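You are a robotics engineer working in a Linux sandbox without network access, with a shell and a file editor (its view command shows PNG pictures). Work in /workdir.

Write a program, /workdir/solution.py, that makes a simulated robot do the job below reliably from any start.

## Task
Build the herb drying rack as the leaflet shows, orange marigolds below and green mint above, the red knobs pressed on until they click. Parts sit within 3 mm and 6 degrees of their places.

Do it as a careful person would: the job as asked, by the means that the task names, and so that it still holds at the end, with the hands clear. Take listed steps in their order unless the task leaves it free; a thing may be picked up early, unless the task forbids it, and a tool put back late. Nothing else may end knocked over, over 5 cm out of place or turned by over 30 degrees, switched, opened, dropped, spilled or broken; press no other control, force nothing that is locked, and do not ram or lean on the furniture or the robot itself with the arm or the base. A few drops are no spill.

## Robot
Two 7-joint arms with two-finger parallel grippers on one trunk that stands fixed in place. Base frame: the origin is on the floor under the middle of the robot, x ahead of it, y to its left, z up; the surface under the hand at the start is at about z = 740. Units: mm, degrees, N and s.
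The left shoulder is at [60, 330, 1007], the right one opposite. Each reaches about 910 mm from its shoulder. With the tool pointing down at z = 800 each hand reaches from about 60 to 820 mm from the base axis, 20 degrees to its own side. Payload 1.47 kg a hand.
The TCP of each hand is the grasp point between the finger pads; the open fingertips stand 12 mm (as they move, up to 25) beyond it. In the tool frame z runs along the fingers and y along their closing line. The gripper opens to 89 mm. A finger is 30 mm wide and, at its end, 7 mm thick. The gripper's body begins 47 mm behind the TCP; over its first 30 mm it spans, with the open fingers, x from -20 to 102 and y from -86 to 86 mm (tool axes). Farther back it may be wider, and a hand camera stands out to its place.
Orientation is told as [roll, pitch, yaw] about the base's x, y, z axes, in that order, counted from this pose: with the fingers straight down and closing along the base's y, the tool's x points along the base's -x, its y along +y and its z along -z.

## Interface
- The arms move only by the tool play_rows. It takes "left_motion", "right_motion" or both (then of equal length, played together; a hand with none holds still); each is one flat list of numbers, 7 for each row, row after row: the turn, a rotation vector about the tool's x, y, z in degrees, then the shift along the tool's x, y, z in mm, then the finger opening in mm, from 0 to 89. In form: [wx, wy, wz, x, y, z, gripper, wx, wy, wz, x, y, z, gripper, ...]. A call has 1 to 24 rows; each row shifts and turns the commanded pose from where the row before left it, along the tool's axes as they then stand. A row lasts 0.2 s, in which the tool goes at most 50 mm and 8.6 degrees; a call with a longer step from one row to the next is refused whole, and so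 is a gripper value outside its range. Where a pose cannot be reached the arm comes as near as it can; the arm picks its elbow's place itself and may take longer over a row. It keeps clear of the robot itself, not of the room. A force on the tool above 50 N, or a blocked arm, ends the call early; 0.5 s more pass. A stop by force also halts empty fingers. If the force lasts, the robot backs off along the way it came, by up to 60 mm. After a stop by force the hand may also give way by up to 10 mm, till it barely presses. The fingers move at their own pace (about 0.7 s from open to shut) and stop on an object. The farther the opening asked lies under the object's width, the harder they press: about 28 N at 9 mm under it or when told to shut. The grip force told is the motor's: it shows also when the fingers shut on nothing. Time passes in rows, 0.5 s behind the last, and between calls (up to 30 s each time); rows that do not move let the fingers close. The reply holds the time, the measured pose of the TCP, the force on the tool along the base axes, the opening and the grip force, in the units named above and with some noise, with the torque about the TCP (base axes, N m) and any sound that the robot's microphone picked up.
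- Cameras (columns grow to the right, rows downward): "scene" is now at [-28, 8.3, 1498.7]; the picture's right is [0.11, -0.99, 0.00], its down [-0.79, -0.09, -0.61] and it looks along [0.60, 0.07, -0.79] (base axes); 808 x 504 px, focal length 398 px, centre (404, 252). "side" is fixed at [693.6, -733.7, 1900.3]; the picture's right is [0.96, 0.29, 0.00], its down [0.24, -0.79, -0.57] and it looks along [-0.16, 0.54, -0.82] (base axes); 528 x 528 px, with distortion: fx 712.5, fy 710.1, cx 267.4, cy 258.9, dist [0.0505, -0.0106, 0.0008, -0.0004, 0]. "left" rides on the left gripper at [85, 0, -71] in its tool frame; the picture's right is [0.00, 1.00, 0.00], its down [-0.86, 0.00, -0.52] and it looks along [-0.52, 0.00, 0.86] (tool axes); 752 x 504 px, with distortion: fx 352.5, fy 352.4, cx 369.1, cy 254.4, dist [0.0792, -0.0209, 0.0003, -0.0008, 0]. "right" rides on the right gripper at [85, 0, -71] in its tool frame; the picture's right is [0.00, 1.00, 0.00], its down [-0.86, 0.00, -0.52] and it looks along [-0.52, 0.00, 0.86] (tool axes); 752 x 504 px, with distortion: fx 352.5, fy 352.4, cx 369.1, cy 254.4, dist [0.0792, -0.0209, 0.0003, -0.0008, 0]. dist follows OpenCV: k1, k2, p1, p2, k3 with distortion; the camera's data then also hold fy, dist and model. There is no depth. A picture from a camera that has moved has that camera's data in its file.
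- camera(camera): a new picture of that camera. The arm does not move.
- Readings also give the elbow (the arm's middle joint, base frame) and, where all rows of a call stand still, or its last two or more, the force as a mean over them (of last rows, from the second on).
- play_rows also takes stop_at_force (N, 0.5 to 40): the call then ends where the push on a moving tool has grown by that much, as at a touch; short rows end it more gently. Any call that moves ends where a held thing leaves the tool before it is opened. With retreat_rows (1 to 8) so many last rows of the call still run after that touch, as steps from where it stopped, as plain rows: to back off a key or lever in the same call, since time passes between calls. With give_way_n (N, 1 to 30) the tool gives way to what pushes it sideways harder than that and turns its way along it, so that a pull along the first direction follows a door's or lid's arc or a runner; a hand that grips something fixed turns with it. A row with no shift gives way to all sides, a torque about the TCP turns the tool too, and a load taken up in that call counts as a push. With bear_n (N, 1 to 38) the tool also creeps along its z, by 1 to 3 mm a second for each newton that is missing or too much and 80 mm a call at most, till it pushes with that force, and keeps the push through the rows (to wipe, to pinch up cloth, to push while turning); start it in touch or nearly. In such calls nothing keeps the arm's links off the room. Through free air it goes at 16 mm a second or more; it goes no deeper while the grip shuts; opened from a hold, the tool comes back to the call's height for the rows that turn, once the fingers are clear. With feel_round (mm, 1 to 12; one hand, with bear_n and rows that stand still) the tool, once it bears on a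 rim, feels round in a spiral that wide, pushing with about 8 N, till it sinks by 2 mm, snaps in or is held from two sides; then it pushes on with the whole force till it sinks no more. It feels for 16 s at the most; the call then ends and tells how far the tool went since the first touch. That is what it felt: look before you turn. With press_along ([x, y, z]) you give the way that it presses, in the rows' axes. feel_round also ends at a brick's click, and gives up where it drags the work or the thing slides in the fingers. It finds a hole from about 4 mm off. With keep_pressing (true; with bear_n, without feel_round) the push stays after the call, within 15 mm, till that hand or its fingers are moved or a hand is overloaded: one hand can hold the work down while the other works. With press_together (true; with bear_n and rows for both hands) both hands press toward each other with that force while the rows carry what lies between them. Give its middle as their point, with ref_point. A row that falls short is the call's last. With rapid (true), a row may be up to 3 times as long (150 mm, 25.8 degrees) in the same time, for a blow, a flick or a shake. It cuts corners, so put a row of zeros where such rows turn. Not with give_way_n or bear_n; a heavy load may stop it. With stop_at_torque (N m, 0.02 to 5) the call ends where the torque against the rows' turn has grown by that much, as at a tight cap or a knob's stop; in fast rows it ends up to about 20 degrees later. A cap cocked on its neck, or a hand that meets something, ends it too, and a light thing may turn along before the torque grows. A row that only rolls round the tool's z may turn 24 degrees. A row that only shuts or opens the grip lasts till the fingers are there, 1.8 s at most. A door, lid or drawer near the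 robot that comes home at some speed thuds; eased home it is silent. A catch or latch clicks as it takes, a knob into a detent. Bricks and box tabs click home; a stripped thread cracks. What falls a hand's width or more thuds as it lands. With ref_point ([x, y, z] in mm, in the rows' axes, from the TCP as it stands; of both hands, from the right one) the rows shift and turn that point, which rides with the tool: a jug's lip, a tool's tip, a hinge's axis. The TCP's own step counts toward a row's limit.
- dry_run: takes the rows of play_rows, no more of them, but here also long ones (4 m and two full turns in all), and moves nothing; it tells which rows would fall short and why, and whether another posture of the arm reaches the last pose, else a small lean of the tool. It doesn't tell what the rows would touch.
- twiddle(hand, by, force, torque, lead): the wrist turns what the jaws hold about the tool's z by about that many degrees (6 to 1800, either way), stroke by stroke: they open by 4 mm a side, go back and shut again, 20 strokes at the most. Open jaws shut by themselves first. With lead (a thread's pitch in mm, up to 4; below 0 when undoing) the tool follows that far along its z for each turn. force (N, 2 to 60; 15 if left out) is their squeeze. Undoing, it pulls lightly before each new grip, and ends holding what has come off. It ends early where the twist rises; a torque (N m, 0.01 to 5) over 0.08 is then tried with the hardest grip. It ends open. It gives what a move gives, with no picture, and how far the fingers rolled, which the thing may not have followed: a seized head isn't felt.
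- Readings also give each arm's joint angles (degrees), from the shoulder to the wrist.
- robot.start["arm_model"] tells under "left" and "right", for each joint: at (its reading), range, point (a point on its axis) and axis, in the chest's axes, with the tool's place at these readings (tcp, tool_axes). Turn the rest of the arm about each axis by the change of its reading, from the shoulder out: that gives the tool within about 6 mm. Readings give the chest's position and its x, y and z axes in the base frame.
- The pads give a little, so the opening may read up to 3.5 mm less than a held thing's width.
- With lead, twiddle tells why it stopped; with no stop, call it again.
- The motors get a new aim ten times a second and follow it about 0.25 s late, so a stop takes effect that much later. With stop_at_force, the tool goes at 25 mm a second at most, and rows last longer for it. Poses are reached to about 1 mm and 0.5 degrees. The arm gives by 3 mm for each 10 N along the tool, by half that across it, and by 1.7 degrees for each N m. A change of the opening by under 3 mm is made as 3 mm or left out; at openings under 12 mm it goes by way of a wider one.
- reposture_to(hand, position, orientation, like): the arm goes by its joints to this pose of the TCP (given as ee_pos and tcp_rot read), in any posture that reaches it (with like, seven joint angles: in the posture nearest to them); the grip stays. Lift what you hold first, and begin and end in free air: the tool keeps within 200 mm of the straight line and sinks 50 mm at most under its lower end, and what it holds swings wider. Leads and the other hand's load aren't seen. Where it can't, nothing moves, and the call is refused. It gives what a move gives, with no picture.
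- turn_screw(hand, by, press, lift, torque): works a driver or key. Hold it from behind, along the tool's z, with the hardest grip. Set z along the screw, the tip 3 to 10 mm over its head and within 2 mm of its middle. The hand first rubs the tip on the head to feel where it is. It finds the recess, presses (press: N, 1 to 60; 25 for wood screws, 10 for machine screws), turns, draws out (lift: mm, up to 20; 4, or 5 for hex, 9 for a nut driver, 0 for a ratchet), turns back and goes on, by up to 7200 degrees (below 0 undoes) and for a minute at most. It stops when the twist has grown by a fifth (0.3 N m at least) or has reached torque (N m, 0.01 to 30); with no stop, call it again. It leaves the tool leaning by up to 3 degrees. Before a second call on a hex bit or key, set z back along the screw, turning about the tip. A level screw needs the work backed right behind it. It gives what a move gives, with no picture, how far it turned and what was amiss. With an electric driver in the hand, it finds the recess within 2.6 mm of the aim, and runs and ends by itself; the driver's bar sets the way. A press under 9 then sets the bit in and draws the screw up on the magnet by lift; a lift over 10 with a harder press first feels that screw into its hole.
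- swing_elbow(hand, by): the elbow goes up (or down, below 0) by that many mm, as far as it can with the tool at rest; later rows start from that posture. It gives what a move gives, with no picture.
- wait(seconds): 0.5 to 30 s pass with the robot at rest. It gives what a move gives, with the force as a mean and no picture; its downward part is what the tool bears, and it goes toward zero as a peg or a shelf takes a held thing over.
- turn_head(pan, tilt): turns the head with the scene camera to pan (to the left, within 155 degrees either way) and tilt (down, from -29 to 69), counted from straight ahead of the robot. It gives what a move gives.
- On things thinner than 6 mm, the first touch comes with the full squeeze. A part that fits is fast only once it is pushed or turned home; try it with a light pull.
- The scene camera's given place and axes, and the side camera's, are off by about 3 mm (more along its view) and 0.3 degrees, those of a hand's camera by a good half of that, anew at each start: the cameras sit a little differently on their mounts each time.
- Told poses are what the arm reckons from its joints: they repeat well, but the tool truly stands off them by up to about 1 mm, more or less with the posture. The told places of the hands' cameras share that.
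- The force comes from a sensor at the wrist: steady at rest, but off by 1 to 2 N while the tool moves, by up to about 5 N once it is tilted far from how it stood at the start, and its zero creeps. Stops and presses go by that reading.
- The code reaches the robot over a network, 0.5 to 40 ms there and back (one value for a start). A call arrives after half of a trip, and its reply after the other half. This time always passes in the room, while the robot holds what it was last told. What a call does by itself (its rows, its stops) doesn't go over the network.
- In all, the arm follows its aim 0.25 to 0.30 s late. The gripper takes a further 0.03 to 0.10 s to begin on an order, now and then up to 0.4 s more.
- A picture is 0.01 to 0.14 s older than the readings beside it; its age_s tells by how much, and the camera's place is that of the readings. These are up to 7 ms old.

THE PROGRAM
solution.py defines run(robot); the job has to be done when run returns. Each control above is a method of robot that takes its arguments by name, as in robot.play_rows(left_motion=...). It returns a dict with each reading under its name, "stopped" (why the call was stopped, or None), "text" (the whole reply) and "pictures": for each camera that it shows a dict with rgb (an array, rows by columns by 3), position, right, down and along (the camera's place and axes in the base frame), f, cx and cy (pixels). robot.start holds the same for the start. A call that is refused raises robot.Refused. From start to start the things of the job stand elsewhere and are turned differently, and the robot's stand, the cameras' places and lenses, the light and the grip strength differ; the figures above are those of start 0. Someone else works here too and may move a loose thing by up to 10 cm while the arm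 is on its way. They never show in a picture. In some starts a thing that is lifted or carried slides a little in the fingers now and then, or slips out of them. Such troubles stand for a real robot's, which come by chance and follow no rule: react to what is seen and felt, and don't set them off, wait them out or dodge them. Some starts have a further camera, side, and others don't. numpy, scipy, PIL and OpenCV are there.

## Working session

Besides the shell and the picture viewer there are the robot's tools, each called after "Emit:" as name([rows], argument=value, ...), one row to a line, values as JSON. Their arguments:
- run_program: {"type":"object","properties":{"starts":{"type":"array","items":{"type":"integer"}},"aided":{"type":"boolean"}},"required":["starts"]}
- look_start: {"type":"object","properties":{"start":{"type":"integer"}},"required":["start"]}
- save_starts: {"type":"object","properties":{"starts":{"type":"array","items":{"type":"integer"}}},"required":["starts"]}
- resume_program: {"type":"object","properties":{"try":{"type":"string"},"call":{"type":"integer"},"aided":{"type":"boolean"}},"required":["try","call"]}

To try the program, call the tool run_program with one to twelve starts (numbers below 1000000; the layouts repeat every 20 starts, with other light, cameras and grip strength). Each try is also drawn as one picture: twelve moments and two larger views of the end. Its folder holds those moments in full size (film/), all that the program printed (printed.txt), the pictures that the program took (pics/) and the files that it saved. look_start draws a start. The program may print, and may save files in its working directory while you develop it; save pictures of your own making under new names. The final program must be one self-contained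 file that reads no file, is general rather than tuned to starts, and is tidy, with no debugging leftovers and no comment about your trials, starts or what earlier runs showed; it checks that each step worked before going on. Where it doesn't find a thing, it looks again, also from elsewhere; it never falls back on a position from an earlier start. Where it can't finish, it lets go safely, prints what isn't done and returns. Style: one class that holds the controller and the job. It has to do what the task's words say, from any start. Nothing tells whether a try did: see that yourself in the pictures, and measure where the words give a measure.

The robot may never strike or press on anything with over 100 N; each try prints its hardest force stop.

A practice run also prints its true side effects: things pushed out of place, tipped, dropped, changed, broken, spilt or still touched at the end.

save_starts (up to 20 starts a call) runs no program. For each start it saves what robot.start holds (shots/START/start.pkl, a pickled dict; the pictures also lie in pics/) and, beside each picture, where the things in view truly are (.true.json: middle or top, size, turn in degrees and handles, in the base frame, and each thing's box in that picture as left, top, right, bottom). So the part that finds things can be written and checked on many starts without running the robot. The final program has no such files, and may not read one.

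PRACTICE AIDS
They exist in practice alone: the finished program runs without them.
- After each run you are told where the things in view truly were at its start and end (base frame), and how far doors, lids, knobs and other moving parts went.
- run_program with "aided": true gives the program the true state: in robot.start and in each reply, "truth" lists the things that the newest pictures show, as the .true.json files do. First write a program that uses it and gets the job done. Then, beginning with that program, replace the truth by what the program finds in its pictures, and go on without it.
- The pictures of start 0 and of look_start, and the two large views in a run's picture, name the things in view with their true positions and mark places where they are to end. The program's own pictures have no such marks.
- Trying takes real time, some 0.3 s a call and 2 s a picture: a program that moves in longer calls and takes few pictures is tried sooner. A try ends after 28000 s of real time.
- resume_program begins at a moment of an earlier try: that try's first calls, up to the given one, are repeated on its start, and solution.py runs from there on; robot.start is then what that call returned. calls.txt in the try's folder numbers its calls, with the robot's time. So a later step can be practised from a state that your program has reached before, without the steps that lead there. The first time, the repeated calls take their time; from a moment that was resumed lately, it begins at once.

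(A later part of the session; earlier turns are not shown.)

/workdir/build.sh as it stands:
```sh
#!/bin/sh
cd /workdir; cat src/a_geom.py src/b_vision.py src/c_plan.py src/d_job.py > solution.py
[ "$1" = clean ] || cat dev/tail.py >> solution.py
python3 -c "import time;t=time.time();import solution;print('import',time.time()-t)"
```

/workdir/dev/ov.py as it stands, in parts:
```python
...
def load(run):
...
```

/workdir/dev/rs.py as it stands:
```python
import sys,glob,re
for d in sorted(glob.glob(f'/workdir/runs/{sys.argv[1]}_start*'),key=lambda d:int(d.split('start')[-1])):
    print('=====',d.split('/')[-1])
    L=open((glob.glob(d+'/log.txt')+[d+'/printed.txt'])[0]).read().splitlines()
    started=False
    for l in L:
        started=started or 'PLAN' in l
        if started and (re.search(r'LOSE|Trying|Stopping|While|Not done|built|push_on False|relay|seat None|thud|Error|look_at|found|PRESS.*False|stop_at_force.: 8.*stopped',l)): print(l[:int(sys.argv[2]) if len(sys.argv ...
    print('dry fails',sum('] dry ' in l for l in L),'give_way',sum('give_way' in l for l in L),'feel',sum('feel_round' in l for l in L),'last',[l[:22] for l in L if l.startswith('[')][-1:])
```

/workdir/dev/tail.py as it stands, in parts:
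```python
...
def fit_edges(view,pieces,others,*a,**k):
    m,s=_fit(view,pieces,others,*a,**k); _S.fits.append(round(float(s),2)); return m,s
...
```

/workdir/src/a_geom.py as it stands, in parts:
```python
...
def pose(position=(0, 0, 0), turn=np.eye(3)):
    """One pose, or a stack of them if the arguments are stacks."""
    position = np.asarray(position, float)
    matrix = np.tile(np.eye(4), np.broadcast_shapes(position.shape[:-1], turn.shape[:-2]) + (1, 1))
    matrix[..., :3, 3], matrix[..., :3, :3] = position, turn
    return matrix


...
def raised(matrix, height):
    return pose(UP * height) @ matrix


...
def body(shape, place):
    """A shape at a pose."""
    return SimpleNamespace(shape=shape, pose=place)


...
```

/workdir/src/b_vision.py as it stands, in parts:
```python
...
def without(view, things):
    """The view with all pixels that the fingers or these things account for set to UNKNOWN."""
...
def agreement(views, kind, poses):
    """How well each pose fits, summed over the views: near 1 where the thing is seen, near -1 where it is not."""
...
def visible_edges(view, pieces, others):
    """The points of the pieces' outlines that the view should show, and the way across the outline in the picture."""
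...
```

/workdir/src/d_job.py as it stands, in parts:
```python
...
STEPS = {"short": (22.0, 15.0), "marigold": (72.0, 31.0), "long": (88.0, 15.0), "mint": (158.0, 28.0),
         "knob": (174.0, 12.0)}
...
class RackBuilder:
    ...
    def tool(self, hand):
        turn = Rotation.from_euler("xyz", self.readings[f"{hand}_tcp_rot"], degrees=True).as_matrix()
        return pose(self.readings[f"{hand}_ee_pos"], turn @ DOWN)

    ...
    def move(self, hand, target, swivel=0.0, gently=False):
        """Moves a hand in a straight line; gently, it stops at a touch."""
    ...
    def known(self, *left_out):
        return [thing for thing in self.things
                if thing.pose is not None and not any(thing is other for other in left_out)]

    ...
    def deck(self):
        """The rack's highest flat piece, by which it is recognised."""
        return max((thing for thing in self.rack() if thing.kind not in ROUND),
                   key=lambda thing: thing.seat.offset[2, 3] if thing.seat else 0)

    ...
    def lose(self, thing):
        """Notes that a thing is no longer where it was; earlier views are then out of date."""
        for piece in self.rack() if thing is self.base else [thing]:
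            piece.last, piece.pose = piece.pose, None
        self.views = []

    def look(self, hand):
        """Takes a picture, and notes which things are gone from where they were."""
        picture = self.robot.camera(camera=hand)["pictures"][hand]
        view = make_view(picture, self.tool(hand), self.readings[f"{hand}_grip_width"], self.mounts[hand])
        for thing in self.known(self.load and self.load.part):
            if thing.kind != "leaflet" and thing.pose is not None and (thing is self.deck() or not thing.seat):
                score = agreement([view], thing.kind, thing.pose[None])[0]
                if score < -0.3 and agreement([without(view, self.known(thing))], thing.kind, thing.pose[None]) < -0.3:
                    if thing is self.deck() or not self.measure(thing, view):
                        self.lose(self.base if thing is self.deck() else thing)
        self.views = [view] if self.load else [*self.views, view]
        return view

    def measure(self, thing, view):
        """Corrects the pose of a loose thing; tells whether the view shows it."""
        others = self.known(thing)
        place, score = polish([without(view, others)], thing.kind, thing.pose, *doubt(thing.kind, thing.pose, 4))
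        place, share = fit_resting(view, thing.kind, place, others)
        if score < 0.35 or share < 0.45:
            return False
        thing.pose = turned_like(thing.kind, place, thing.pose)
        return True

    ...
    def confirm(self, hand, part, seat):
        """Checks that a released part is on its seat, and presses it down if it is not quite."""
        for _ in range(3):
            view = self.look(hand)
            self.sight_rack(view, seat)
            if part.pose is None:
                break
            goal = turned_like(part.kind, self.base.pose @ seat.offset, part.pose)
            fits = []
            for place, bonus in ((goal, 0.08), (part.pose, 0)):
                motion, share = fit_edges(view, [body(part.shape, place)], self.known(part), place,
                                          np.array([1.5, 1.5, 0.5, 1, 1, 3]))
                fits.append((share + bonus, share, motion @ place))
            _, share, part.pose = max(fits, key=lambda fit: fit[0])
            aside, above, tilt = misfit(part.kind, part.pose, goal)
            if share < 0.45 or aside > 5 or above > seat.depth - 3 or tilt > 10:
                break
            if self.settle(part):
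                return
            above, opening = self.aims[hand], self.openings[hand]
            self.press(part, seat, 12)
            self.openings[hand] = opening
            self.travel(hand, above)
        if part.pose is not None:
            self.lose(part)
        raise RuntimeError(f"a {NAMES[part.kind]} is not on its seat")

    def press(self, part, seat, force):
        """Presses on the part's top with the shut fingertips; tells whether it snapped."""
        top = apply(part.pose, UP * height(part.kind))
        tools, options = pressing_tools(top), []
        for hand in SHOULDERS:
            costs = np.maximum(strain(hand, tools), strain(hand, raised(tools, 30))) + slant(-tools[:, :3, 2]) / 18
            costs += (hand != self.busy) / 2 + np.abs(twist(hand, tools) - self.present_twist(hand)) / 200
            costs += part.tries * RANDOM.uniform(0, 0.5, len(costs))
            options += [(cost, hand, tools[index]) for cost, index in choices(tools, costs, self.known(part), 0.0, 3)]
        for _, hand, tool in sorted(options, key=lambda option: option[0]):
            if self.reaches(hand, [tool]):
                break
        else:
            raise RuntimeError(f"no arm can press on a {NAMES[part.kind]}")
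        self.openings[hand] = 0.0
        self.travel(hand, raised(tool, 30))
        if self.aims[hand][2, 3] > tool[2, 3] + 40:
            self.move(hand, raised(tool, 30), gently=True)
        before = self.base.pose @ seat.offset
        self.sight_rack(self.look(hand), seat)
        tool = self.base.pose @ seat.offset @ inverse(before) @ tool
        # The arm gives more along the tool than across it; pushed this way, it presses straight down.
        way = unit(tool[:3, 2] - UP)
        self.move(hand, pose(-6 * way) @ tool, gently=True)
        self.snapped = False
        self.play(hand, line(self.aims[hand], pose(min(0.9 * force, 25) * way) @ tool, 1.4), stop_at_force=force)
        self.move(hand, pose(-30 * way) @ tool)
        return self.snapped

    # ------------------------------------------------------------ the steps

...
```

Emit:
run_program(starts=[24,27,28,29], aided=true)

```text
start 24: the program ran to its end; ended at 490 s after 285 calls; force stops 0; side effects: none; picture: runs/014_start24/film.png
truly, at the start (base frame, mm): drying rack base middle [553.0, 173.0, 758.0], turned 79.0 degrees; marigold screen middle [618.0, 453.0, 753.0], turned 26.0 degrees; mint screen middle [616.0, -88.0, 753.0], turned 5.0 degrees; short post middle [414.0, 85.0, 780.0], turned -5.0 degrees; long post middle [450.0, 469.0, 789.0], turned -111.0 degrees; short post middle [428.0, -227.0, 780.0], turned 154.0 degrees; long post middle [450.0, -182.0, 789.0], turned -102.0 degrees; short post middle [693.0, 249.0, 780.0], turned -89.0 degrees; long post middle [448.0, 411.0, 789.0], turned -127.0 degrees; short post middle [379.0, -90.0, 780.0], turned 43.0 degrees; long post middle [506.0, -212.0, 789.0], turned -97.0 degrees; post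 knob middle [446.0, 550.0, 754.0], turned 108.0 degrees; post knob middle [466.0, 351.0, 754.0], turned -159.0 degrees; post knob middle [368.0, 382.0, 754.0], turned 179.0 degrees; post knob middle [366.0, 68.0, 754.0], turned -94.0 degrees
truly, at the end (base frame, mm): drying rack base middle [553.0, 173.0, 758.0], turned 79.0 degrees; marigold screen middle [553.0, 173.0, 825.0], turned 79.0 degrees; mint screen middle [553.0, 173.0, 911.0], turned -101.0 degrees; short post middle [512.0, 270.0, 802.0], turned 30.0 degrees; long post middle [626.0, 249.0, 877.0], turned -137.0 degrees; short post middle [593.0, 76.0, 802.0], turned -172.0 degrees; long post middle [593.0, 76.0, 877.0], turned -68.0 degrees; short post middle [626.0, 249.0, 802.0], turned -85.0 degrees; long post middle [513.0, 270.0, 877.0], turned -154.0 degrees; short post middle [479.0, 98.0, 802.0], turned 48.0 degrees; long post middle [479.0, 98.0, 877.0], turned -63.0 degrees; post knob middle [626.0, 249.0, 928.0], turned 68.0 degrees; post knob middle [593.0, 76.0, 928.0], turned 174.0 degrees; post knob middle [513.0, 270.0, 928.0], turned 168.0 degrees; post knob middle [479.0, 98.0, 928.0], turned -104.0 degrees; lavender basket middle [475.0, -675.0, 763.0], turned -90.0 degrees
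The rack is built.

start 27: the program ran to its end; ended at 486 s after 279 calls; force stops 0; side effects: none; picture: runs/014_start27/film.png
truly, at the start (base frame, mm): drying rack base middle [560.0, 126.0, 758.0], turned 72.0 degrees; marigold screen middle [553.0, 442.0, 753.0], turned -72.0 degrees; mint screen middle [692.0, -260.0, 753.0], turned 6.0 degrees; short post middle [513.0, 293.0, 780.0], turned 119.0 degrees; long post middle [412.0, 275.0, 789.0], turned -57.0 degrees; short post middle [580.0, -104.0, 780.0], turned -30.0 degrees; long post middle [345.0, -231.0, 789.0], turned -127.0 degrees; short post middle [395.0, 160.0, 780.0], turned -92.0 degrees; long post middle [365.0, 368.0, 789.0], turned -122.0 degrees; short post middle [352.0, -15.0, 780.0], turned 32.0 degrees; long post middle [384.0, -289.0, 789.0], turned -72.0 degrees; post knob middle [397.0, 214.0, 754.0], turned 0.0 degrees; post knob middle [411.0, 33.0, 754.0], turned 74.0 degrees; post knob middle [304.0, 349.0, 754.0], turned -6.0 degrees; post knob middle [625.0, -94.0, 754.0], turned -22.0 degrees
truly, at the end (base frame, mm): drying rack base middle [560.0, 126.0, 758.0], turned 73.0 degrees; marigold screen middle [561.0, 126.0, 825.0], turned -108.0 degrees; mint screen middle [561.0, 126.0, 911.0], turned 72.0 degrees; short post middle [642.0, 192.0, 802.0], turned 117.0 degrees; long post middle [642.0, 192.0, 877.0], turned -60.0 degrees; short post middle [589.0, 25.0, 802.0], turned -17.0 degrees; long post middle [479.0, 60.0, 877.0], turned -100.0 degrees; short post middle [531.0, 227.0, 802.0], turned -80.0 degrees; long post middle [532.0, 227.0, 877.0], turned -139.0 degrees; short post middle [479.0, 59.0, 802.0], turned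 30.0 degrees; long post middle [589.0, 25.0, 877.0], turned -45.0 degrees; post knob middle [532.0, 227.0, 928.0], turned 13.0 degrees; post knob middle [589.0, 25.0, 928.0], turned 87.0 degrees; post knob middle [642.0, 192.0, 928.0], turned -98.0 degrees; post knob middle [479.0, 60.0, 928.0], turned 6.0 degrees; lavender basket middle [424.0, -725.0, 763.0], turned -90.0 degrees
The rack is built.

start 28: the program ran to its end; ended at 513 s after 293 calls; force stops 0; side effects: none; picture: runs/014_start28/film.png
truly, at the start (base frame, mm): drying rack base middle [520.0, -10.0, 758.0], turned -90.0 degrees; marigold screen middle [562.0, 286.0, 753.0], turned -81.0 degrees; mint screen middle [661.0, -396.0, 753.0], turned 74.0 degrees; short post middle [311.0, -46.0, 780.0], turned 122.0 degrees; long post middle [350.0, 290.0, 789.0], turned -84.0 degrees; short post middle [563.0, -172.0, 780.0], turned 179.0 degrees; long post middle [508.0, -200.0, 789.0], turned -121.0 degrees; short post middle [623.0, 139.0, 780.0], turned 114.0 degrees; long post middle [399.0, 339.0, 789.0], turned -115.0 degrees; short post middle [399.0, 35.0, 780.0], turned 89.0 degrees; long post middle [397.0, -370.0, 789.0], turned -58.0 degrees; post knob middle [381.0, -93.0, 754.0], turned 79.0 degrees; post knob middle [316.0, -158.0, 754.0], turned 143.0 degrees; post knob middle [512.0, 130.0, 754.0], turned -73.0 degrees; post knob middle [314.0, 135.0, 754.0], turned 110.0 degrees
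truly, at the end (base frame, mm): drying rack base middle [520.0, -10.0, 758.0], turned -90.0 degrees; marigold screen middle [520.0, -10.0, 825.0], turned -90.0 degrees; mint screen middle [520.0, -9.0, 911.0], turned 90.0 degrees; short post middle [462.0, -98.0, 802.0], turned 106.0 degrees; long post middle [462.0, 78.0, 877.0], turned -98.0 degrees; short post middle [578.0, -98.0, 802.0], turned 179.0 degrees; long post middle [578.0, -98.0, 877.0], turned -120.0 degrees; short post middle [578.0, 78.0, 802.0], turned 114.0 degrees; long post middle [578.0, 78.0, 877.0], turned -142.0 degrees; short post middle [462.0, 78.0, 802.0], turned 89.0 degrees; long post middle [462.0, -98.0, 877.0], turned -28.0 degrees; post knob middle [462.0, -98.0, 928.0], turned 94.0 degrees; post knob middle [462.0, 78.0, 928.0], turned 173.0 degrees; post knob middle [578.0, 78.0, 928.0], turned -118.0 degrees; post knob middle [578.0, -98.0, 928.0], turned 65.0 degrees; honey dish middle [414.0, 763.0, 757.0], turned -90.0 degrees
The rack is built.

start 29: the program ran to its end; ended at 556 s after 332 calls; force stops 0; side effects: none; picture: runs/014_start29/film.png
truly, at the start (base frame, mm): drying rack base middle [479.0, 62.0, 758.0], turned 95.0 degrees; marigold screen middle [509.0, 431.0, 753.0], turned -104.0 degrees; mint screen middle [537.0, -174.0, 753.0], turned -86.0 degrees; short post middle [334.0, 4.0, 780.0], turned -162.0 degrees; long post middle [318.0, 386.0, 789.0], turned -61.0 degrees; short post middle [370.0, -310.0, 780.0], turned -120.0 degrees; long post middle [277.0, -112.0, 789.0], turned -56.0 degrees; short post middle [323.0, 294.0, 780.0], turned -25.0 degrees; long post middle [255.0, 386.0, 789.0], turned -74.0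 degrees; short post middle [370.0, -225.0, 780.0], turned -37.0 degrees; long post middle [424.0, -157.0, 789.0], turned -105.0 degrees; post knob middle [461.0, 275.0, 754.0], turned -115.0 degrees; post knob middle [542.0, 236.0, 754.0], turned 166.0 degrees; post knob middle [352.0, 481.0, 754.0], turned -129.0 degrees; post knob middle [279.0, 89.0, 754.0], turned 178.0 degrees
truly, at the end (base frame, mm): drying rack base middle [479.0, 62.0, 758.0], turned 95.0 degrees; marigold screen middle [480.0, 62.0, 825.0], turned -85.0 degrees; mint screen middle [480.0, 61.0, 911.0], turned -85.0 degrees; short post middle [529.0, 155.0, 802.0], turned -127.0 degrees; long post middle [529.0, 155.0, 877.0], turned -100.0 degrees; short post middle [546.0, -21.0, 802.0], turned -84.0 degrees; long post middle [430.0, -31.0, 877.0], turned -35.0 degrees; short post middle [414.0, 144.0, 802.0], turned -35.0 degrees; long post middle [414.0, 143.0, 877.0], turned -99.0 degrees; short post middle [430.0, -31.0, 802.0], turned -17.0 degrees; long post middle [546.0, -21.0, 877.0], turned -85.0 degrees; post knob middle [529.0, 155.0, 928.0], turned -126.0 degrees; post knob middle [546.0, -20.0, 928.0], turned 143.0 degrees; post knob middle [414.0, 143.0, 928.0], turned 177.0 degrees; post knob middle [430.0, -31.0, 928.0], turned 155.0 degrees; lavender basket middle [375.0, -725.0, 763.0], turned -90.0 degrees
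Trying again: a long post is not on its seat.
Trying again: the right hand does not get to where it should.
The rack is built.
```

```bash
cd /workdir; python3 dev/rs.py 014; grep -n -B14 -A14 "Trying again" runs/014_start29/log.txt | cut -c1-220
```

```text
===== 014_start24
The rack is built.
dry fails 2 give_way 1 feel 0 last ['[488s r986 p81] PRESS ']
===== 014_start27
The rack is built.
dry fails 0 give_way 0 feel 0 last ['[483s r987 p80] PRESS ']
===== 014_start28
[153s r258 p24] LOSE knob [ 316.2 -157.2  740. ] sl0.0 yaw0.0
[166s r288 p26] found knob [ 315.5 -157.3  740. ] sl0.0 yaw0.0 ERR[-0.5  0.7  0. ] tt0
[229s r406 p37] PRESS long 12 False right lean 0
The rack is built.
dry fails 0 give_way 1 feel 0 last ['[510s r1016 p82] PRESS']
===== 014_start29
[232s r426 p39] PRESS long 12 False left lean 0
[268s r507 p46] PRESS long 12 False left lean 0
[280s r534 p48] PRESS long 12 False left lean 0
[292s r560 p50] PRESS long 12 False left lean 0
[293s r562 p50] LOSE long [528.3 155.5 831.4] sl0.9 yaw-174.5
Trying again: a long post is not on its seat.
[295s r567 p51] look_at [528.3 155.5] left [ 568.1  155.6 1060. ]
[301s r578 p52] look_at [528.3 155.5] left [ 497.6  129.6 1060.2]
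[301s r579 p52] found long [529.3 154.7 828. ] sl0.0 yaw95.4 ERR[ 0.3 -0.3 -0. ] tt0
Trying again: the right hand does not get to where it should.
The rack is built.
dry fails 1 give_way 2 feel 0 last ['[553s r1116 p92] PRESS']
109-[254s r475 p44]   push_on True left 0.2 xy [ 1.2 -0.1]
110-[258s r485 p45]   rack [0.83] [527.7 155.8 828. ] sl0.0 yaw95.5 ERR[-1.6  0.6  0. ] tt0 dyaw0.5
111-[260s r492 p46]   rack [0.79] [527.7 155.6 828. ] sl0.0 yaw95.5 ERR[-1.6  0.5  0. ] tt0 dyaw0.5
112-[264s r505 p46]   play left {'stop_at_force': 12} [531.0, 154.7, 950.2] F [-0.2, 0.1, 0.9] w 0.0 stopped in row 12 (left hand): the force on the tool changed by as much as was asked; the  None
113-[268s r507 p46] PRESS long 12 False left lean 0
114-[269s r512 p47]   rack [0.81] [527.8 155.6 828. ] sl0.0 yaw95.5 ERR[-1.5  0.5  0. ] tt0 dyaw0.5
115-[273s r520 p48]   rack [0.8] [527.8 155.7 828. ] sl0.0 yaw95.5 ERR[-1.6  0.6  0. ] tt0 dyaw0.5
116-[275s r530 p48]   play left {'stop_at_force': 12} [532.1, 154.8, 950.0] F [-0.9, 0.3, 10.5] w 0.0 None None
117-[280s r534 p48] PRESS long 12 False left lean 0
118-[281s r539 p49]   rack [0.84] [527.6 155.4 828. ] sl0.0 yaw95.5 ERR[-1.7  0.3  0. ] tt0 dyaw0.5
119-[284s r545 p50]   rack [0.78] [527.8 155.2 828. ] sl0.0 yaw95.4 ERR[-1.7  0.1  0. ] tt0 dyaw0.4
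120-[287s r557 p50]   play left {'stop_at_force': 12} [532.1, 154.0, 950.1] F [-1.0, 0.6, 11.0] w 0.0 None None
121-[292s r560 p50] PRESS long 12 False left lean 0
122-[293s r562 p50] LOSE long [528.3 155.5 831.4] sl0.9 yaw-174.5
123:Trying again: a long post is not on its seat.
124-[294s r563 p50] missing ['long'] []
125-[295s r567 p51] look_at [528.3 155.5] left [ 568.1  155.6 1060. ]
126-[295s r569 p51] missing ['long'] [0.05, 0.45, 0.39]
127-[301s r578 p52] look_at [528.3 155.5] left [ 497.6  129.6 1060.2]
128-[301s r579 p52] found long [529.3 154.7 828. ] sl0.0 yaw95.4 ERR[ 0.3 -0.3 -0. ] tt0
129-[306s r588 p52] PLAN long [253.4 385.8 740. ] seat right cost 2.3 to [412.3 144.3 828. ] twist 180>177 lean 15>15 w21
130-[312s r598 p53]   measure long True [0.97] [255.4 386.8 740. ] sl0.0 yaw-105.0 ERR[ 0.4  0.8 -0. ] tt0
131:Trying again: the right hand does not get to where it should.
132-[320s r609 p53] dry right hand would fall short: row 8, 9 (row 8: the arm would meet the other arm; short by 75.0 mm and 2.0 degrees; another posture of the arm reaches the last pose)
133-[320s r610 p53] PLAN long [255.4 386.8 740. ] seat right cost 2.7 to [412.3 144.3 828. ] twist 197>194 lean 15>15 w21
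134-[322s r613 p54]   measure long True [0.97] [255.  386.6 740. ] sl0.0 yaw-90.0 ERR[-0.   0.6 -0. ] tt0
135-[326s r619 p55]   measure long True [0.99] [254.7 386.5 740. ] sl0.0 yaw-90.0 ERR[-0.3  0.5 -0. ] tt0
136-[332s r631 p56]   load True [0.92, 0.92] grip [-15.3  -0.6  69.4] axis[14.4  0.3] ERR[-0.1  0.6 -0.3] tt0
137-[332s r632 p56]   rack [0.87] [414.7 144.9 828. ] sl0.0 yaw95.3 ERR[0.6 0.6 0. ] tt0 dyaw0.3
138-[334s r645 p56]   play right {'bear_n': 7} [414.2, 143.2, 898.9] F [-2.9, -1.9, 7.7] w 20.8 None None
139-[337s r647 p57]   load True [0.93, 0.94] grip [-15.3  -0.5  69.7] axis[14.5  0.1] ERR[ 0.1  0.9 -0.4] tt0
140-[337s r647 p57]   push_on True left -0.1 xy [0.4 0.8]
141-[341s r657 p58]   rack [0.9] [413.5 145.3 828. ] sl0.0 yaw95.4 ERR[-0.5  1.1  0. ] tt0 dyaw0.4
142-[341s r658 p58] SEATED long [0.9, 0.83, 0.83] True ERR[-0.5  1.3  0. ] tt0
143-[341s r661 p58] PLAN mint [ 536.  -172.7  740. ] seat right cost 0.1 to [479.5  63.1 898. ] twist 166>142 lean 0>0 w14
144-[346s r666 p59]   measure mint True [0.97] [ 537.2 -174.   740. ] sl0.0 yaw93.8 ERR[ 0.2 -0.  -0. ] tt0 dyaw-0.2
145-[350s r672 p60]   measure mint True [0.89] [ 537.5 -173.5  740. ] sl0.0 yaw94.1 ERR[ 0.5  0.5 -0. ] tt0 dyaw0.1
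```

```bash
cd /workdir; grep -n -B6 -A6 "LOSE" runs/014_start28/log.txt | cut -c1-200; grep -h "stop_at_force.: [23]" runs/014_start*/log.txt | cut -c1-130,200-260; cat dev/ov.py | head -40
```

```text
61-[134s r228 p20] SEATED short [0.91, 0.94, 0.95] True ERR[ 0.2 -0.9  0.4] tt0
62-[134s r229 p20] PLAN marigold [562.6 284.6 740. ] seat left cost 0.4 to [518.2 -10.2 812. ] twist 194>216 lean 0>0 w14
63-[140s r236 p21]   measure marigold True [0.97] [561.4 285.8 740. ] sl0.0 yaw99.3 ERR[-0.6 -0.2 -0. ] tt0 dyaw0.3
64-[144s r242 p22]   measure marigold True [0.88] [561.6 285.8 740. ] sl0.0 yaw99.3 ERR[-0.4 -0.2  0. ] tt0 dyaw0.3
65-[146s r247 p23]   measure marigold True [0.82] [561.4 285.7 740. ] sl0.0 yaw99.3 ERR[-0.6 -0.3  0. ] tt0 dyaw0.3
66-[153s r258 p24]   measure knob False [0.0] [ 316.2 -157.2  740. ] sl0.0 yaw0.0 ERR[0.2 0.8 0. ] tt0
67:[153s r258 p24] LOSE knob [ 316.2 -157.2  740. ] sl0.0 yaw0.0
68-[153s r259 p24]   load True [0.82, 0.82] grip [-0.4  0.3 39.4] axis[ 0.1 -0. ] ERR[-1.1 -0.6  0.4] tt0 dyaw0.2
69-[153s r260 p24]   rack [0.85] [518.8 -10.3 812. ] sl0.0 yaw90.0 ERR[-0.2 -0.3  0.5] tt0 dyaw0.0
70-[153s r260 p24] missing ['knob'] []
71-[157s r275 p24]   play left {'bear_n': 7} [519.9, -10.1, 851.9] F [-2.7, 0.7, 6.5] w 14.1 None None
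72-[161s r277 p25]   load True [0.74, 0.74] grip [-0.7  0.3 39.4] axis[-0.   0.2] ERR[-0.8 -0.4  0.5] tt0 dyaw-0.3
73-[161s r277 p25]   push_on True left 0.5 xy [ 0.8 -0.1]
[356s r710 p60]   play right {'stop_at_force': 23} [480.6, 98.6, 966.9] F [-1.0, 0.1, 0.4] w 0.0 stopped in row 19 (right hand): t
[403s r806 p67]   play left {'stop_at_force': 23} [598.7, 73.8, 966.7] F [0.1, 0.1, 1.7] w 0.0 stopped in row 20 (left hand): the 
[444s r901 p74]   play left {'stop_at_force': 23} [631.5, 247.9, 966.8] F [-0.4, -0.3, 2.3] w 0.0 stopped in row 20 (left hand): t
[483s r984 p81]   play left {'stop_at_force': 23} [517.0, 270.6, 966.8] F [0.0, 0.1, 0.7] w 0.0 stopped in row 17 (left hand): the
[336s r671 p59]   play left {'stop_at_force': 23} [535.5, 227.7, 966.9] F [-0.4, -0.3, 1.0] w 0.0 stopped in row 18 (left hand): t
[382s r772 p66]   play left {'stop_at_force': 23} [593.1, 24.5, 967.1] F [-0.3, -0.8, 1.1] w 0.0 stopped in row 20 (left hand): th
[431s r877 p73]   play right {'stop_at_force': 23} [480.1, 62.8, 966.2] F [-0.5, 0.0, 1.3] w 0.0 stopped in row 20 (right hand): t
[478s r985 p80]   play left {'stop_at_force': 23} [645.3, 192.0, 966.8] F [-0.4, -0.9, 2.0] w 0.0 stopped in row 19 (left hand): t
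[360s r715 p61]   play left {'stop_at_force': 23} [464.7, -101.4, 966.8] F [-0.4, 1.1, 1.7] w 0.0 stopped in row 19 (left hand): t
[409s r814 p68]   play left {'stop_at_force': 23} [579.8, 75.9, 967.1] F [-0.9, 0.9, 1.9] w 0.0 stopped in row 20 (left hand): the
[456s r915 p75]   play left {'stop_at_force': 23} [463.7, 77.0, 967.1] F [-0.2, 1.1, 1.7] w 0.0 stopped in row 18 (left hand): the
[504s r1014 p82]   play right {'stop_at_force': 23} [581.3, -95.0, 968.1] F [-1.1, -0.2, 2.0] w 0.0 stopped in row 19 (right hand)
[409s r809 p71]   play right {'stop_at_force': 23} [433.4, -28.6, 966.8] F [-0.1, -0.1, 0.6] w 0.0 stopped in row 14 (right hand):
[452s r906 p78]   play left {'stop_at_force': 23} [533.8, 153.5, 966.7] F [-0.3, 0.0, 1.7] w 0.0 stopped in row 17 (left hand): th
[500s r1010 p85]   play left {'stop_at_force': 23} [548.2, -21.4, 966.7] F [0.0, -0.2, 1.7] w 0.0 stopped in row 20 (left hand): t
[549s r1114 p92]   play left {'stop_at_force': 23} [416.1, 143.6, 966.8] F [-0.2, 0.1, 1.9] w 0.0 stopped in row 17 (left hand): t
import sys,pickle,glob,re,json; sys.path[:0]=['/workdir','/workdir/dev']
from solution import *
import solution as S
from PIL import Image
def load(run):
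    L=pickle.load(open(f'/workdir/runs/{run}/log.pkl','rb'))
    F=sorted([f for f in glob.glob(f'/workdir/runs/{run}/pics/*.png') if not f.split('/')[-1].startswith('000')],key=lambda f:int(f.split('/')[-1].split('_')[0]))
    for e,f in zip(L,F): e['file']=f
    M={}
    for h in('left','right'):
        pic=json.load(open(f'/workdir/runs/{run}/pics/000_{h}.json')); pic['rgb']=np.array(Image.open(f'/workdir/runs/{run}/pics/000_{h}.png').convert('RGB'))
        st=pickle.load(open(f"/workdir/shots/{int(run.split('start')[1])%20}/start.pkl",'rb'))
        e=[e for e in L if e['hand']==h]
        if not e: continue
        e=e[0]; cam=lambda p:pose(p['position'],np.array([p['right'],p['down'],p['along']]).T)
        T=cam(pic)@inverse(cam(e['pic']))@e['tool']
        M[h]=mount_error(make_view(pic,T,89))
    for e in L: e['mount']=M[e['hand']]
    if len(L)!=len(F): print('count mismatch',len(L),len(F))
    return {e['n']:e for e in L}
def view(e):
    pic=dict(e['pic']); pic['rgb']=np.array(Image.open(e['file']).convert('RGB')); v=make_view(pic,e['tool'],e['width'],e['mount']); v.raw=pic['rgb']; return v
def things(e):
    return [SimpleNamespace(kind=k,shape=SHAPES[k],pose=P,seat=s,held=h) for k,P,s,h in e['things'] if P is not None]
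def draw(v,T,scale=2,others=()):
    im=cv2.resize(v.raw,None,fx=scale,fy=scale,interpolation=cv2.INTER_CUBIC)
    for t in T:
        p,tg=outline(t,v.eye); seen=np.ones(len(p),bool)
        for o in list(T)+[v.fingers]+list(others): seen&=~hidden(o,p,v.eye)
        seen&=(p-v.eye)@v.axes[2]>10
        for q in project(v,p[seen]): cv2.circle(im,tuple(int(x) for x in np.rint((q+.5)*scale-.5)),1,(0,255,255),-1)
    return im
PAL=np.array([(0,0,0),(60,90,200),(230,210,150),(140,90,50),(70,30,30),(255,0,0),(255,150,0),(0,180,0),(255,255,255)],np.uint8)
if __name__=='__main__':
    L=load(sys.argv[1]); ims=[]; sc=float(sys.argv[2])
    for n in map(int,sys.argv[3:]):
        v=view(L[n]); im=draw(v,[t for t in things(L[n]) if t.kind!='leaflet'],sc); cv2.putText(im,str(n),(5,25),0,0.9,(255,255,0),2); ims.append(im)
    cols=1 if len(ims)==1 else 2
    while len(ims)%cols: ims.append(ims[0]*0)
    Image.fromarray(np.vstack([np.hstack(ims[i:i+cols]) for i in range(0,len(ims),cols)])).save('/tmp/m.png')
```

```bash
cd /workdir; python3 - <<'E'
s=open('src/d_job.py').read()
old=s[s.index("        for thing in self.known(self.load and self.load.part):\n            if thing.kind != \"leaflet\" and thing.pose is not None"):s.index("        self.views = [view] if self.load")]
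new='''        for thing in self.known(self.load and self.load.part):
            if thing is self.deck() and self.absent(thing, view):
                self.lose(self.base)
            elif thing.kind in STEPS and not thing.seat and self.absent(thing, view) and not self.measure(thing, view):
                self.lose(thing)
'''
s=s.replace(old,new)
s=s.replace('''    def measure(self, thing, view):''','''    def absent(self, thing, view):
        """Does the view show the thing's place, with other colours than the thing has?"""
        others = self.known(thing)
        return (agreement([view], thing.kind, thing.pose[None])[0] < -0.3
                and agreement([without(view, others)], thing.kind, thing.pose[None])[0] < -0.3
                and len(visible_edges(view, [thing], others)[0]) >= 12)

    def measure(self, thing, view):''')
s=s.replace('''            fits = []
            for place, bonus in ((goal, 0.08), (part.pose, 0)):
                motion, share = fit_edges(view, [body(part.shape, place)], self.known(part), place,
                                          np.array([1.5, 1.5, 0.5, 1, 1, 3]))
''','''            fits, spread = [], np.array([1.5, 1.5, 0.5, 1, 1, np.clip(part.pose[2, 3] - goal[2, 3], 0.7, 3)])
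            for place, bonus in ((goal, 0.08), (part.pose, 0)):
                motion, share = fit_edges(view, [body(part.shape, place)], self.known(part), place, spread)
''')
s=s.replace('''stop_at_force=force)
        self.move(hand, pose(-30 * way) @ tool)
''','''stop_at_force=force)
        if not part.seat:
            part.pose = raised(part.pose, self.tool(hand)[2, 3] - tool[2, 3])
        self.move(hand, pose(-30 * way) @ tool)
''')
open('src/d_job.py','w').write(s)
E
./build.sh
```

```text
import 0.8337879180908203
```

Emit:
run_program(starts=[31,32,33,34,35,36,37,39], aided=true)

```text
start 31: the program ran to its end; ended at 550 s after 310 calls; force stops 0; side effects: none; picture: runs/015_start31/film.png
truly, at the start (base frame, mm): drying rack base middle [472.0, 195.0, 758.0], turned -114.0 degrees; marigold screen middle [527.0, 524.0, 753.0], turned -108.0 degrees; mint screen middle [499.0, -95.0, 753.0], turned 1.0 degrees; short post middle [291.0, 159.0, 780.0], turned -78.0 degrees; long post middle [283.0, 434.0, 789.0], turned -97.0 degrees; short post middle [351.0, -372.0, 780.0], turned 124.0 degrees; long post middle [427.0, -203.0, 789.0], turned -128.0 degrees; short post middle [347.0, 361.0, 780.0], turned 2.0 degrees; long post middle [384.0, 480.0, 789.0], turned -128.0 degrees; short post middle [248.0, -236.0, 780.0], turned 3.0 degrees; long post middle [287.0, -258.0, 789.0], turned -99.0 degrees; post knob middle [302.0, 287.0, 754.0], turned 42.0 degrees; post knob middle [260.0, 45.0, 754.0], turned 175.0 degrees; post knob middle [306.0, 213.0, 754.0], turned 18.0 degrees; post knob middle [293.0, -39.0, 754.0], turned 79.0 degrees; leaflet middle [726.0, 12.0, 873.0], turned -86.0 degrees
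truly, at the end (base frame, mm): drying rack base middle [472.0, 195.0, 758.0], turned -114.0 degrees; marigold screen middle [472.0, 195.0, 825.0], turned -114.0 degrees; mint screen middle [473.0, 195.0, 911.0], turned 66.0 degrees; short post middle [383.0, 138.0, 802.0], turned -89.0 degrees; long post middle [456.0, 299.0, 877.0], turned -122.0 degrees; short post middle [489.0, 91.0, 802.0], turned 174.0 degrees; long post middle [489.0, 91.0, 877.0], turned -108.0 degrees; short post middle [456.0, 299.0, 802.0], turned -8.0 degrees; long post middle [562.0, 251.0, 877.0], turned -167.0 degrees; short post middle [562.0, 251.0, 802.0], turned 70.0 degrees; long post middle [384.0, 139.0, 877.0], turned -63.0 degrees; post knob middle [384.0, 139.0, 928.0], turned 33.0 degrees; post knob middle [456.0, 298.0, 928.0], turned -134.0 degrees; post knob middle [489.0, 91.0, 928.0], turned -7.0 degrees; post knob middle [562.0, 251.0, 928.0], turned 130.0 degrees; lavender basket middle [374.0, -675.0, 763.0], turned -90.0 degrees
The rack is built.

start 32: the program ran to its end; ended at 480 s after 283 calls; force stops 0; side effects: none; picture: runs/015_start32/film.png
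truly, at the start (base frame, mm): drying rack base middle [532.0, 23.0, 758.0], turned 89.0 degrees; marigold screen middle [645.0, 375.0, 753.0], turned 79.0 degrees; mint screen middle [590.0, -273.0, 753.0], turned -93.0 degrees; short post middle [289.0, 177.0, 780.0], turned 48.0 degrees; long post middle [417.0, 285.0, 789.0], turned -69.0 degrees; short post middle [403.0, -67.0, 780.0], turned -101.0 degrees; long post middle [416.0, -280.0, 789.0], turned -81.0 degrees; short post middle [315.0, 308.0, 780.0], turned -166.0 degrees; long post middle [478.0, 401.0, 789.0], turned -83.0 degrees; short post middle [358.0, 90.0, 780.0], turned -11.0 degrees; long post middle [461.0, -306.0, 789.0], turned -108.0 degrees; post knob middle [298.0, 114.0, 754.0], turned -178.0 degrees; post knob middle [358.0, -105.0, 754.0], turned -57.0 degrees; post knob middle [367.0, 251.0, 754.0], turned -89.0 degrees; post knob middle [389.0, 25.0, 754.0], turned -98.0 degrees; leaflet middle [783.0, -40.0, 873.0], turned -88.0 degrees
truly, at the end (base frame, mm): drying rack base middle [532.0, 23.0, 758.0], turned 89.0 degrees; marigold screen middle [532.0, 23.0, 825.0], turned 89.0 degrees; mint screen middle [533.0, 23.0, 911.0], turned -91.0 degrees; short post middle [589.0, -66.0, 802.0], turned 2.0 degrees; long post middle [476.0, 112.0, 877.0], turned -85.0 degrees; short post middle [473.0, -64.0, 802.0], turned -99.0 degrees; long post middle [474.0, -64.0, 877.0], turned -51.0 degrees; short post middle [592.0, 110.0, 802.0], turned 160.0 degrees; long post middle [592.0, 110.0, 877.0], turned -119.0 degrees; short post middle [476.0, 112.0, 802.0], turned -11.0 degrees; long post middle [590.0, -66.0, 877.0], turned -78.0 degrees; post knob middle [589.0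, -66.0, 928.0], turned 152.0 degrees; post knob middle [474.0, -65.0, 928.0], turned -44.0 degrees; post knob middle [476.0, 112.0, 928.0], turned -103.0 degrees; post knob middle [592.0, 110.0, 928.0], turned -68.0 degrees; lavender basket middle [425.0, -775.0, 763.0], turned -90.0 degrees
The rack is built.

start 33: the program ran to its end; ended at 476 s after 281 calls; force stops 0; side effects: none; picture: runs/015_start33/film.png
truly, at the start (base frame, mm): drying rack base middle [482.0, 58.0, 758.0], turned -31.0 degrees; marigold screen middle [585.0, 318.0, 753.0], turned 84.0 degrees; mint screen middle [571.0, -254.0, 753.0], turned 80.0 degrees; short post middle [397.0, 285.0, 780.0], turned 71.0 degrees; long post middle [434.0, 229.0, 789.0], turned -122.0 degrees; short post middle [324.0, -205.0, 780.0], turned -31.0 degrees; long post middle [457.0, -256.0, 789.0], turned -83.0 degrees; short post middle [326.0, 131.0, 780.0], turned 178.0 degrees; long post middle [373.0, 396.0, 789.0], turned -96.0 degrees; short post middle [400.0, -177.0, 780.0], turned 58.0 degrees; long post middle [300.0, -283.0, 789.0], turned -125.0 degrees; post knob middle [289.0, 11.0, 754.0], turned -35.0 degrees; post knob middle [322.0, 198.0, 754.0], turned 168.0 degrees; post knob middle [316.0, 272.0, 754.0], turned 115.0 degrees; post knob middle [427.0, -439.0, 754.0], turned 159.0 degrees
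truly, at the end (base frame, mm): drying rack base middle [482.0, 58.0, 758.0], turned -31.0 degrees; marigold screen middle [483.0, 58.0, 825.0], turned -32.0 degrees; mint screen middle [483.0, 58.0, 911.0], turned 149.0 degrees; short post middle [438.0, 154.0, 802.0], turned 55.0 degrees; long post middle [588.0, 62.0, 877.0], turned -138.0 degrees; short post middle [588.0, 62.0, 802.0], turned 13.0 degrees; long post middle [527.0, -37.0, 877.0], turned -58.0 degrees; short post middle [377.0, 55.0, 802.0], turned 161.0 degrees; long post middle [438.0, 154.0, 877.0], turned -128.0 degrees; short post middle [527.0, -37.0, 802.0], turned 71.0 degrees; long post middle [377.0, 55.0, 877.0], turned -97.0 degrees; post knob middle [588.0, 62.0, 928.0], turned -7.0 degrees; post knob middle [377.0, 55.0, 928.0], turned 152.0 degrees; post knob middle [438.0, 154.0, 928.0], turned 99.0 degrees; post knob middle [527.0, -37.0, 928.0], turned -158.0 degrees; lavender basket middle [425.0, -775.0, 763.0], turned -90.0 degrees
The rack is built.

start 34: the program ran to its end; ended at 499 s after 293 calls; force stops 0; side effects: none; picture: runs/015_start34/film.png
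truly, at the start (base frame, mm): drying rack base middle [503.0, 65.0, 758.0], turned -74.0 degrees; marigold screen middle [605.0, 423.0, 753.0], turned 17.0 degrees; mint screen middle [571.0, -183.0, 753.0], turned -93.0 degrees; short post middle [286.0, 176.0, 780.0], turned -145.0 degrees; long post middle [496.0, 270.0, 789.0], turned -90.0 degrees; short post middle [313.0, -19.0, 780.0], turned 83.0 degrees; long post middle [380.0, -108.0, 789.0], turned -73.0 degrees; short post middle [446.0, 289.0, 780.0], turned -8.0 degrees; long post middle [374.0, 370.0, 789.0], turned -67.0 degrees; short post middle [332.0, -316.0, 780.0], turned -120.0 degrees; long post middle [452.0, -158.0, 789.0], turned -58.0 degrees; post knob middle [348.0, 181.0, 754.0], turned -83.0 degrees; post knob middle [356.0, -28.0, 754.0], turned -172.0 degrees; post knob middle [423.0, 479.0, 754.0], turned -97.0 degrees; post knob middle [282.0, -100.0, 754.0], turned 175.0 degrees; leaflet middle [773.0, 89.0, 873.0], turned -88.0 degrees
truly, at the end (base frame, mm): drying rack base middle [503.0, 65.0, 758.0], turned -74.0 degrees; marigold screen middle [504.0, 64.0, 825.0], turned 106.0 degrees; mint screen middle [504.0, 65.0, 911.0], turned -74.0 degrees; short post middle [423.0, 133.0, 802.0], turned -159.0 degrees; long post middle [535.0, 165.0, 877.0], turned -105.0 degrees; short post middle [472.0, -36.0, 802.0], turned 69.0 degrees; long post middle [472.0, -36.0, 877.0], turned -72.0 degrees; short post middle [535.0, 165.0, 802.0], turned -21.0 degrees; long post middle [424.0, 133.0, 877.0], turned -97.0 degrees; short post middle [583.0, -4.0, 802.0], turned -90.0 degrees; long post middle [583.0, -4.0, 877.0], turned -42.0 degrees; post knob middle [424.0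, 133.0, 928.0], turned -82.0 degrees; post knob middle [583.0, -4.0, 928.0], turned 174.0 degrees; post knob middle [535.0, 165.0, 928.0], turned -141.0 degrees; post knob middle [472.0, -36.0, 928.0], turned -171.0 degrees; lavender basket middle [375.0, -725.0, 763.0], turned -90.0 degrees
The rack is built.

start 35: the program ran to its end; ended at 468 s after 284 calls; force stops 0; side effects: none; picture: runs/015_start35/film.png
truly, at the start (base frame, mm): drying rack base middle [447.0, 180.0, 758.0], turned 172.0 degrees; marigold screen middle [607.0, 500.0, 753.0], turned -83.0 degrees; mint screen middle [560.0, -101.0, 753.0], turned -124.0 degrees; short post middle [516.0, 302.0, 780.0], turned -174.0 degrees; long post middle [296.0, 459.0, 789.0], turned -51.0 degrees; short post middle [646.0, 266.0, 780.0], turned 164.0 degrees; long post middle [379.0, -80.0, 789.0], turned -71.0 degrees; short post middle [431.0, 447.0, 780.0], turned -36.0 degrees; long post middle [448.0, 575.0, 789.0], turned -69.0 degrees; short post middle [363.0, 54.0, 780.0], turned 58.0 degrees; long post middle [319.0, -148.0, 789.0], turned -94.0 degrees; post knob middle [374.0, 376.0, 754.0], turned -136.0 degrees; post knob middle [277.0, 277.0, 754.0], turned 150.0 degrees; post knob middle [292.0, -20.0, 754.0], turned 60.0 degrees; post knob middle [502.0, 357.0, 754.0], turned 165.0 degrees; leaflet middle [817.0, 171.0, 873.0], turned -87.0 degrees
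truly, at the end (base frame, mm): drying rack base middle [447.0, 180.0, 758.0], turned 172.0 degrees; marigold screen middle [448.0, 180.0, 825.0], turned 172.0 degrees; mint screen middle [447.0, 180.0, 911.0], turned 172.0 degrees; short post middle [543.0, 225.0, 802.0], turned 178.0 degrees; long post middle [369.0, 250.0, 877.0], turned -90.0 degrees; short post middle [526.0, 110.0, 802.0], turned 140.0 degrees; long post middle [526.0, 110.0, 877.0], turned -49.0 degrees; short post middle [369.0, 250.0, 802.0], turned -74.0 degrees; long post middle [543.0, 225.0, 877.0], turned -107.0 degrees; short post middle [352.0, 135.0, 802.0], turned 64.0 degrees; long post middle [352.0, 135.0, 877.0], turned -73.0 degrees; post knob middle [369.0, 250.0, 928.0], turned -160.0 degrees; post knob middle [352.0, 135.0, 928.0], turned 142.0 degrees; post knob middle [526.0, 110.0, 928.0], turned 97.0 degrees; post knob middle [543.0, 225.0, 928.0], turned 155.0 degrees; lavender basket middle [425.0, -625.0, 763.0], turned -90.0 degrees
The rack is built.

start 36: the program ran to its end; ended at 506 s after 300 calls; force stops 0; side effects: none; picture: runs/015_start36/film.png
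truly, at the start (base frame, mm): drying rack base middle [544.0, 58.0, 758.0], turned 88.0 degrees; marigold screen middle [588.0, 460.0, 753.0], turned 10.0 degrees; mint screen middle [612.0, -266.0, 753.0], turned 168.0 degrees; short post middle [316.0, 122.0, 780.0], turned -63.0 degrees; long post middle [264.0, 290.0, 789.0], turned -74.0 degrees; short post middle [263.0, -333.0, 780.0], turned 130.0 degrees; long post middle [293.0, -137.0, 789.0], turned -91.0 degrees; short post middle [297.0, 247.0, 780.0], turned -94.0 degrees; long post middle [258.0, 428.0, 789.0], turned -128.0 degrees; short post middle [365.0, -134.0, 780.0], turned -150.0 degrees; long post middle [358.0, -205.0, 789.0], turned -90.0 degrees; post knob middle [399.0, 375.0, 754.0], turned 128.0 degrees; post knob middle [366.0, 33.0, 754.0], turned 44.0 degrees; post knob middle [317.0, 62.0, 754.0], turned -120.0 degrees; post knob middle [270.0, -285.0, 754.0], turned -86.0 degrees; leaflet middle [738.0, 90.0, 873.0], turned -90.0 degrees
truly, at the end (base frame, mm): drying rack base middle [544.0, 59.0, 758.0], turned 88.0 degrees; marigold screen middle [545.0, 59.0, 825.0], turned 88.0 degrees; mint screen middle [545.0, 58.0, 911.0], turned 88.0 degrees; short post middle [606.0, 144.0, 802.0], turned -95.0 degrees; long post middle [599.0, -32.0, 877.0], turned -121.0 degrees; short post middle [599.0, -31.0, 802.0], turned 112.0 degrees; long post middle [606.0, 144.0, 877.0], turned -33.0 degrees; short post middle [490.0, 149.0, 802.0], turned -111.0 degrees; long post middle [491.0, 149.0, 877.0], turned -175.0 degrees; short post middle [483.0, -27.0, 802.0], turned -138.0 degrees; long post middle [483.0, -27.0, 877.0], turned -62.0 degrees; post knob middle [491.0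, 149.0, 928.0], turned 95.0 degrees; post knob middle [599.0, -31.0, 928.0], turned 27.0 degrees; post knob middle [483.0, -27.0, 928.0], turned -138.0 degrees; post knob middle [606.0, 144.0, 928.0], turned -29.0 degrees; lavender basket middle [375.0, -725.0, 763.0], turned -90.0 degrees
Trying again: a marigold screen is not where it was.
The rack is built.

start 37: the program ran to its end; ended at 481 s after 289 calls; force stops 0; side effects: none; picture: runs/015_start37/film.png
truly, at the start (base frame, mm): drying rack base middle [491.0, 232.0, 758.0], turned -78.0 degrees; marigold screen middle [564.0, 494.0, 753.0], turned -13.0 degrees; mint screen middle [526.0, -23.0, 753.0], turned 93.0 degrees; short post middle [240.0, 194.0, 780.0], turned 144.0 degrees; long post middle [323.0, 361.0, 789.0], turned -119.0 degrees; short post middle [318.0, 51.0, 780.0], turned 55.0 degrees; long post middle [358.0, -34.0, 789.0], turned -127.0 degrees; short post middle [353.0, 579.0, 780.0], turned -8.0 degrees; long post middle [344.0, 466.0, 789.0], turned -118.0 degrees; short post middle [363.0, -273.0, 780.0], turned -87.0 degrees; long post middle [323.0, -216.0, 789.0], turned -67.0 degrees; post knob middle [249.0, 488.0, 754.0], turned 98.0 degrees; post knob middle [354.0, -98.0, 754.0], turned -11.0 degrees; post knob middle [325.0, 169.0, 754.0], turned 105.0 degrees; post knob middle [313.0, -148.0, 754.0], turned 81.0 degrees; leaflet middle [780.0, 97.0, 873.0], turned -92.0 degrees
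truly, at the end (base frame, mm): drying rack base middle [491.0, 232.0, 758.0], turned -78.0 degrees; marigold screen middle [492.0, 232.0, 825.0], turned 102.0 degrees; mint screen middle [492.0, 232.0, 911.0], turned 102.0 degrees; short post middle [453.0, 135.0, 802.0], turned 126.0 degrees; long post middle [418.0, 307.0, 877.0], turned -123.0 degrees; short post middle [417.0, 307.0, 802.0], turned 96.0 degrees; long post middle [453.0, 135.0, 877.0], turned -101.0 degrees; short post middle [531.0, 330.0, 802.0], turned -41.0 degrees; long post middle [531.0, 330.0, 877.0], turned -137.0 degrees; short post middle [566.0, 158.0, 802.0], turned -45.0 degrees; long post middle [566.0, 158.0, 877.0], turned -26.0 degrees; post knob middle [418.0, 307.0, 928.0], turned 50.0 degrees; post knob middle [531.0, 330.0, 928.0], turned 46.0 degrees; post knob middle [453.0, 135.0, 928.0], turned 87.0 degrees; post knob middle [566.0, 158.0, 928.0], turned 122.0 degrees; lavender basket middle [375.0, -675.0, 763.0], turned -90.0 degrees
The rack is built.

start 39: the program ran to its end; ended at 481 s after 284 calls; force stops 0; side effects: none; picture: runs/015_start39/film.png
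truly, at the start (base frame, mm): drying rack base middle [572.0, 23.0, 758.0], turned 166.0 degrees; marigold screen middle [635.0, 299.0, 753.0], turned 93.0 degrees; mint screen middle [585.0, -214.0, 753.0], turned 92.0 degrees; short post middle [362.0, 232.0, 780.0], turned 150.0 degrees; long post middle [468.0, 287.0, 789.0], turned -65.0 degrees; short post middle [385.0, -70.0, 780.0], turned -158.0 degrees; long post middle [439.0, -287.0, 789.0], turned -69.0 degrees; short post middle [424.0, 459.0, 780.0], turned -121.0 degrees; long post middle [551.0, 465.0, 789.0], turned -65.0 degrees; short post middle [336.0, -53.0, 780.0], turned 153.0 degrees; long post middle [505.0, -365.0, 789.0], turned -103.0 degrees; post knob middle [365.0, 167.0, 754.0], turned 152.0 degrees; post knob middle [517.0, 154.0, 754.0], turned -94.0 degrees; post knob middle [471.0, 237.0, 754.0], turned -66.0 degrees; post knob middle [351.0, -206.0, 754.0], turned -114.0 degrees
truly, at the end (base frame, mm): drying rack base middle [572.0, 24.0, 758.0], turned 166.0 degrees; marigold screen middle [572.0, 23.0, 825.0], turned -14.0 degrees; mint screen middle [572.0, 23.0, 911.0], turned 166.0 degrees; short post middle [500.0, 101.0, 802.0], turned 137.0 degrees; long post middle [500.0, 101.0, 877.0], turned -93.0 degrees; short post middle [473.0, -12.0, 802.0], turned -156.0 degrees; long post middle [473.0, -12.0, 877.0], turned -37.0 degrees; short post middle [671.0, 59.0, 802.0], turned -163.0 degrees; long post middle [671.0, 59.0, 877.0], turned -108.0 degrees; short post middle [644.0, -54.0, 802.0], turned 125.0 degrees; long post middle [644.0, -53.0, 877.0], turned -71.0 degrees; post knob middle [500.0, 101.0, 928.0], turned 153.0 degrees; post knob middle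 [644.0, -53.0, 928.0], turned 28.0 degrees; post knob middle [671.0, 59.0, 928.0], turned -79.0 degrees; post knob middle [473.0, -12.0, 928.0], turned -98.0 degrees; lavender basket middle [475.0, -775.0, 763.0], turned -90.0 degrees
The rack is built.
```

```bash
cd /workdir; python3 dev/rs.py 015
```

```text
===== 015_start31
[161s r277 p23] LOSE long [465.4 466.2 740. ] sl0.0 yaw0.0
[194s r347 p29] look_at [465.4 466.2] left [ 503.   479.6 1060. ]
[202s r360 p30] look_at [465.4 466.2] left [ 434.8  491.9 1059.9]
[213s r378 p31] look_at [465.4 466.2] left [ 458.5  427.1 1060. ]
[221s r393 p32] look_at (330, 420) left [ 260.   298.7 1060.1]
[233s r413 p33] look_at (330, -270) right [ 299.4 -244.  1059.9]
[233s r420 p33] found long [ 287.1 -258.3  740. ] sl0.0 yaw-0.0 ERR[ 0.1 -0.3 -0. ] tt0
The rack is built.
dry fails 4 give_way 1 feel 0 last ['[546s r1046 p89] PRESS']
===== 015_start32
The rack is built.
dry fails 0 give_way 0 feel 0 last ['[477s r982 p83] PRESS ']
===== 015_start33
The rack is built.
dry fails 0 give_way 0 feel 0 last ['[473s r954 p82] PRESS ']
===== 015_start34
The rack is built.
dry fails 0 give_way 1 feel 0 last ['[496s r984 p85] PRESS ']
===== 015_start35
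The rack is built.
dry fails 0 give_way 1 feel 0 last ['[466s r985 p83] PRESS ']
===== 015_start36
[165s r291 p24] LOSE marigold [588.  461.4 740. ] sl0.0 yaw9.8
Trying again: a marigold screen is not where it was.
[170s r299 p25] look_at [588.  461.4] left [ 594.9  421.8 1059.9]
[170s r300 p25] found marigold [586.  513.2 740. ] sl0.0 yaw10.4 ERR[1.  2.2 0. ] tt0 dyaw0.4
The rack is built.
dry fails 0 give_way 2 feel 0 last ['[503s r1025 p86] PRESS']
===== 015_start37
The rack is built.
dry fails 0 give_way 2 feel 0 last ['[479s r974 p84] PRESS ']
===== 015_start39
The rack is built.
dry fails 0 give_way 1 feel 0 last ['[475s r972 p80] PRESS ']
```

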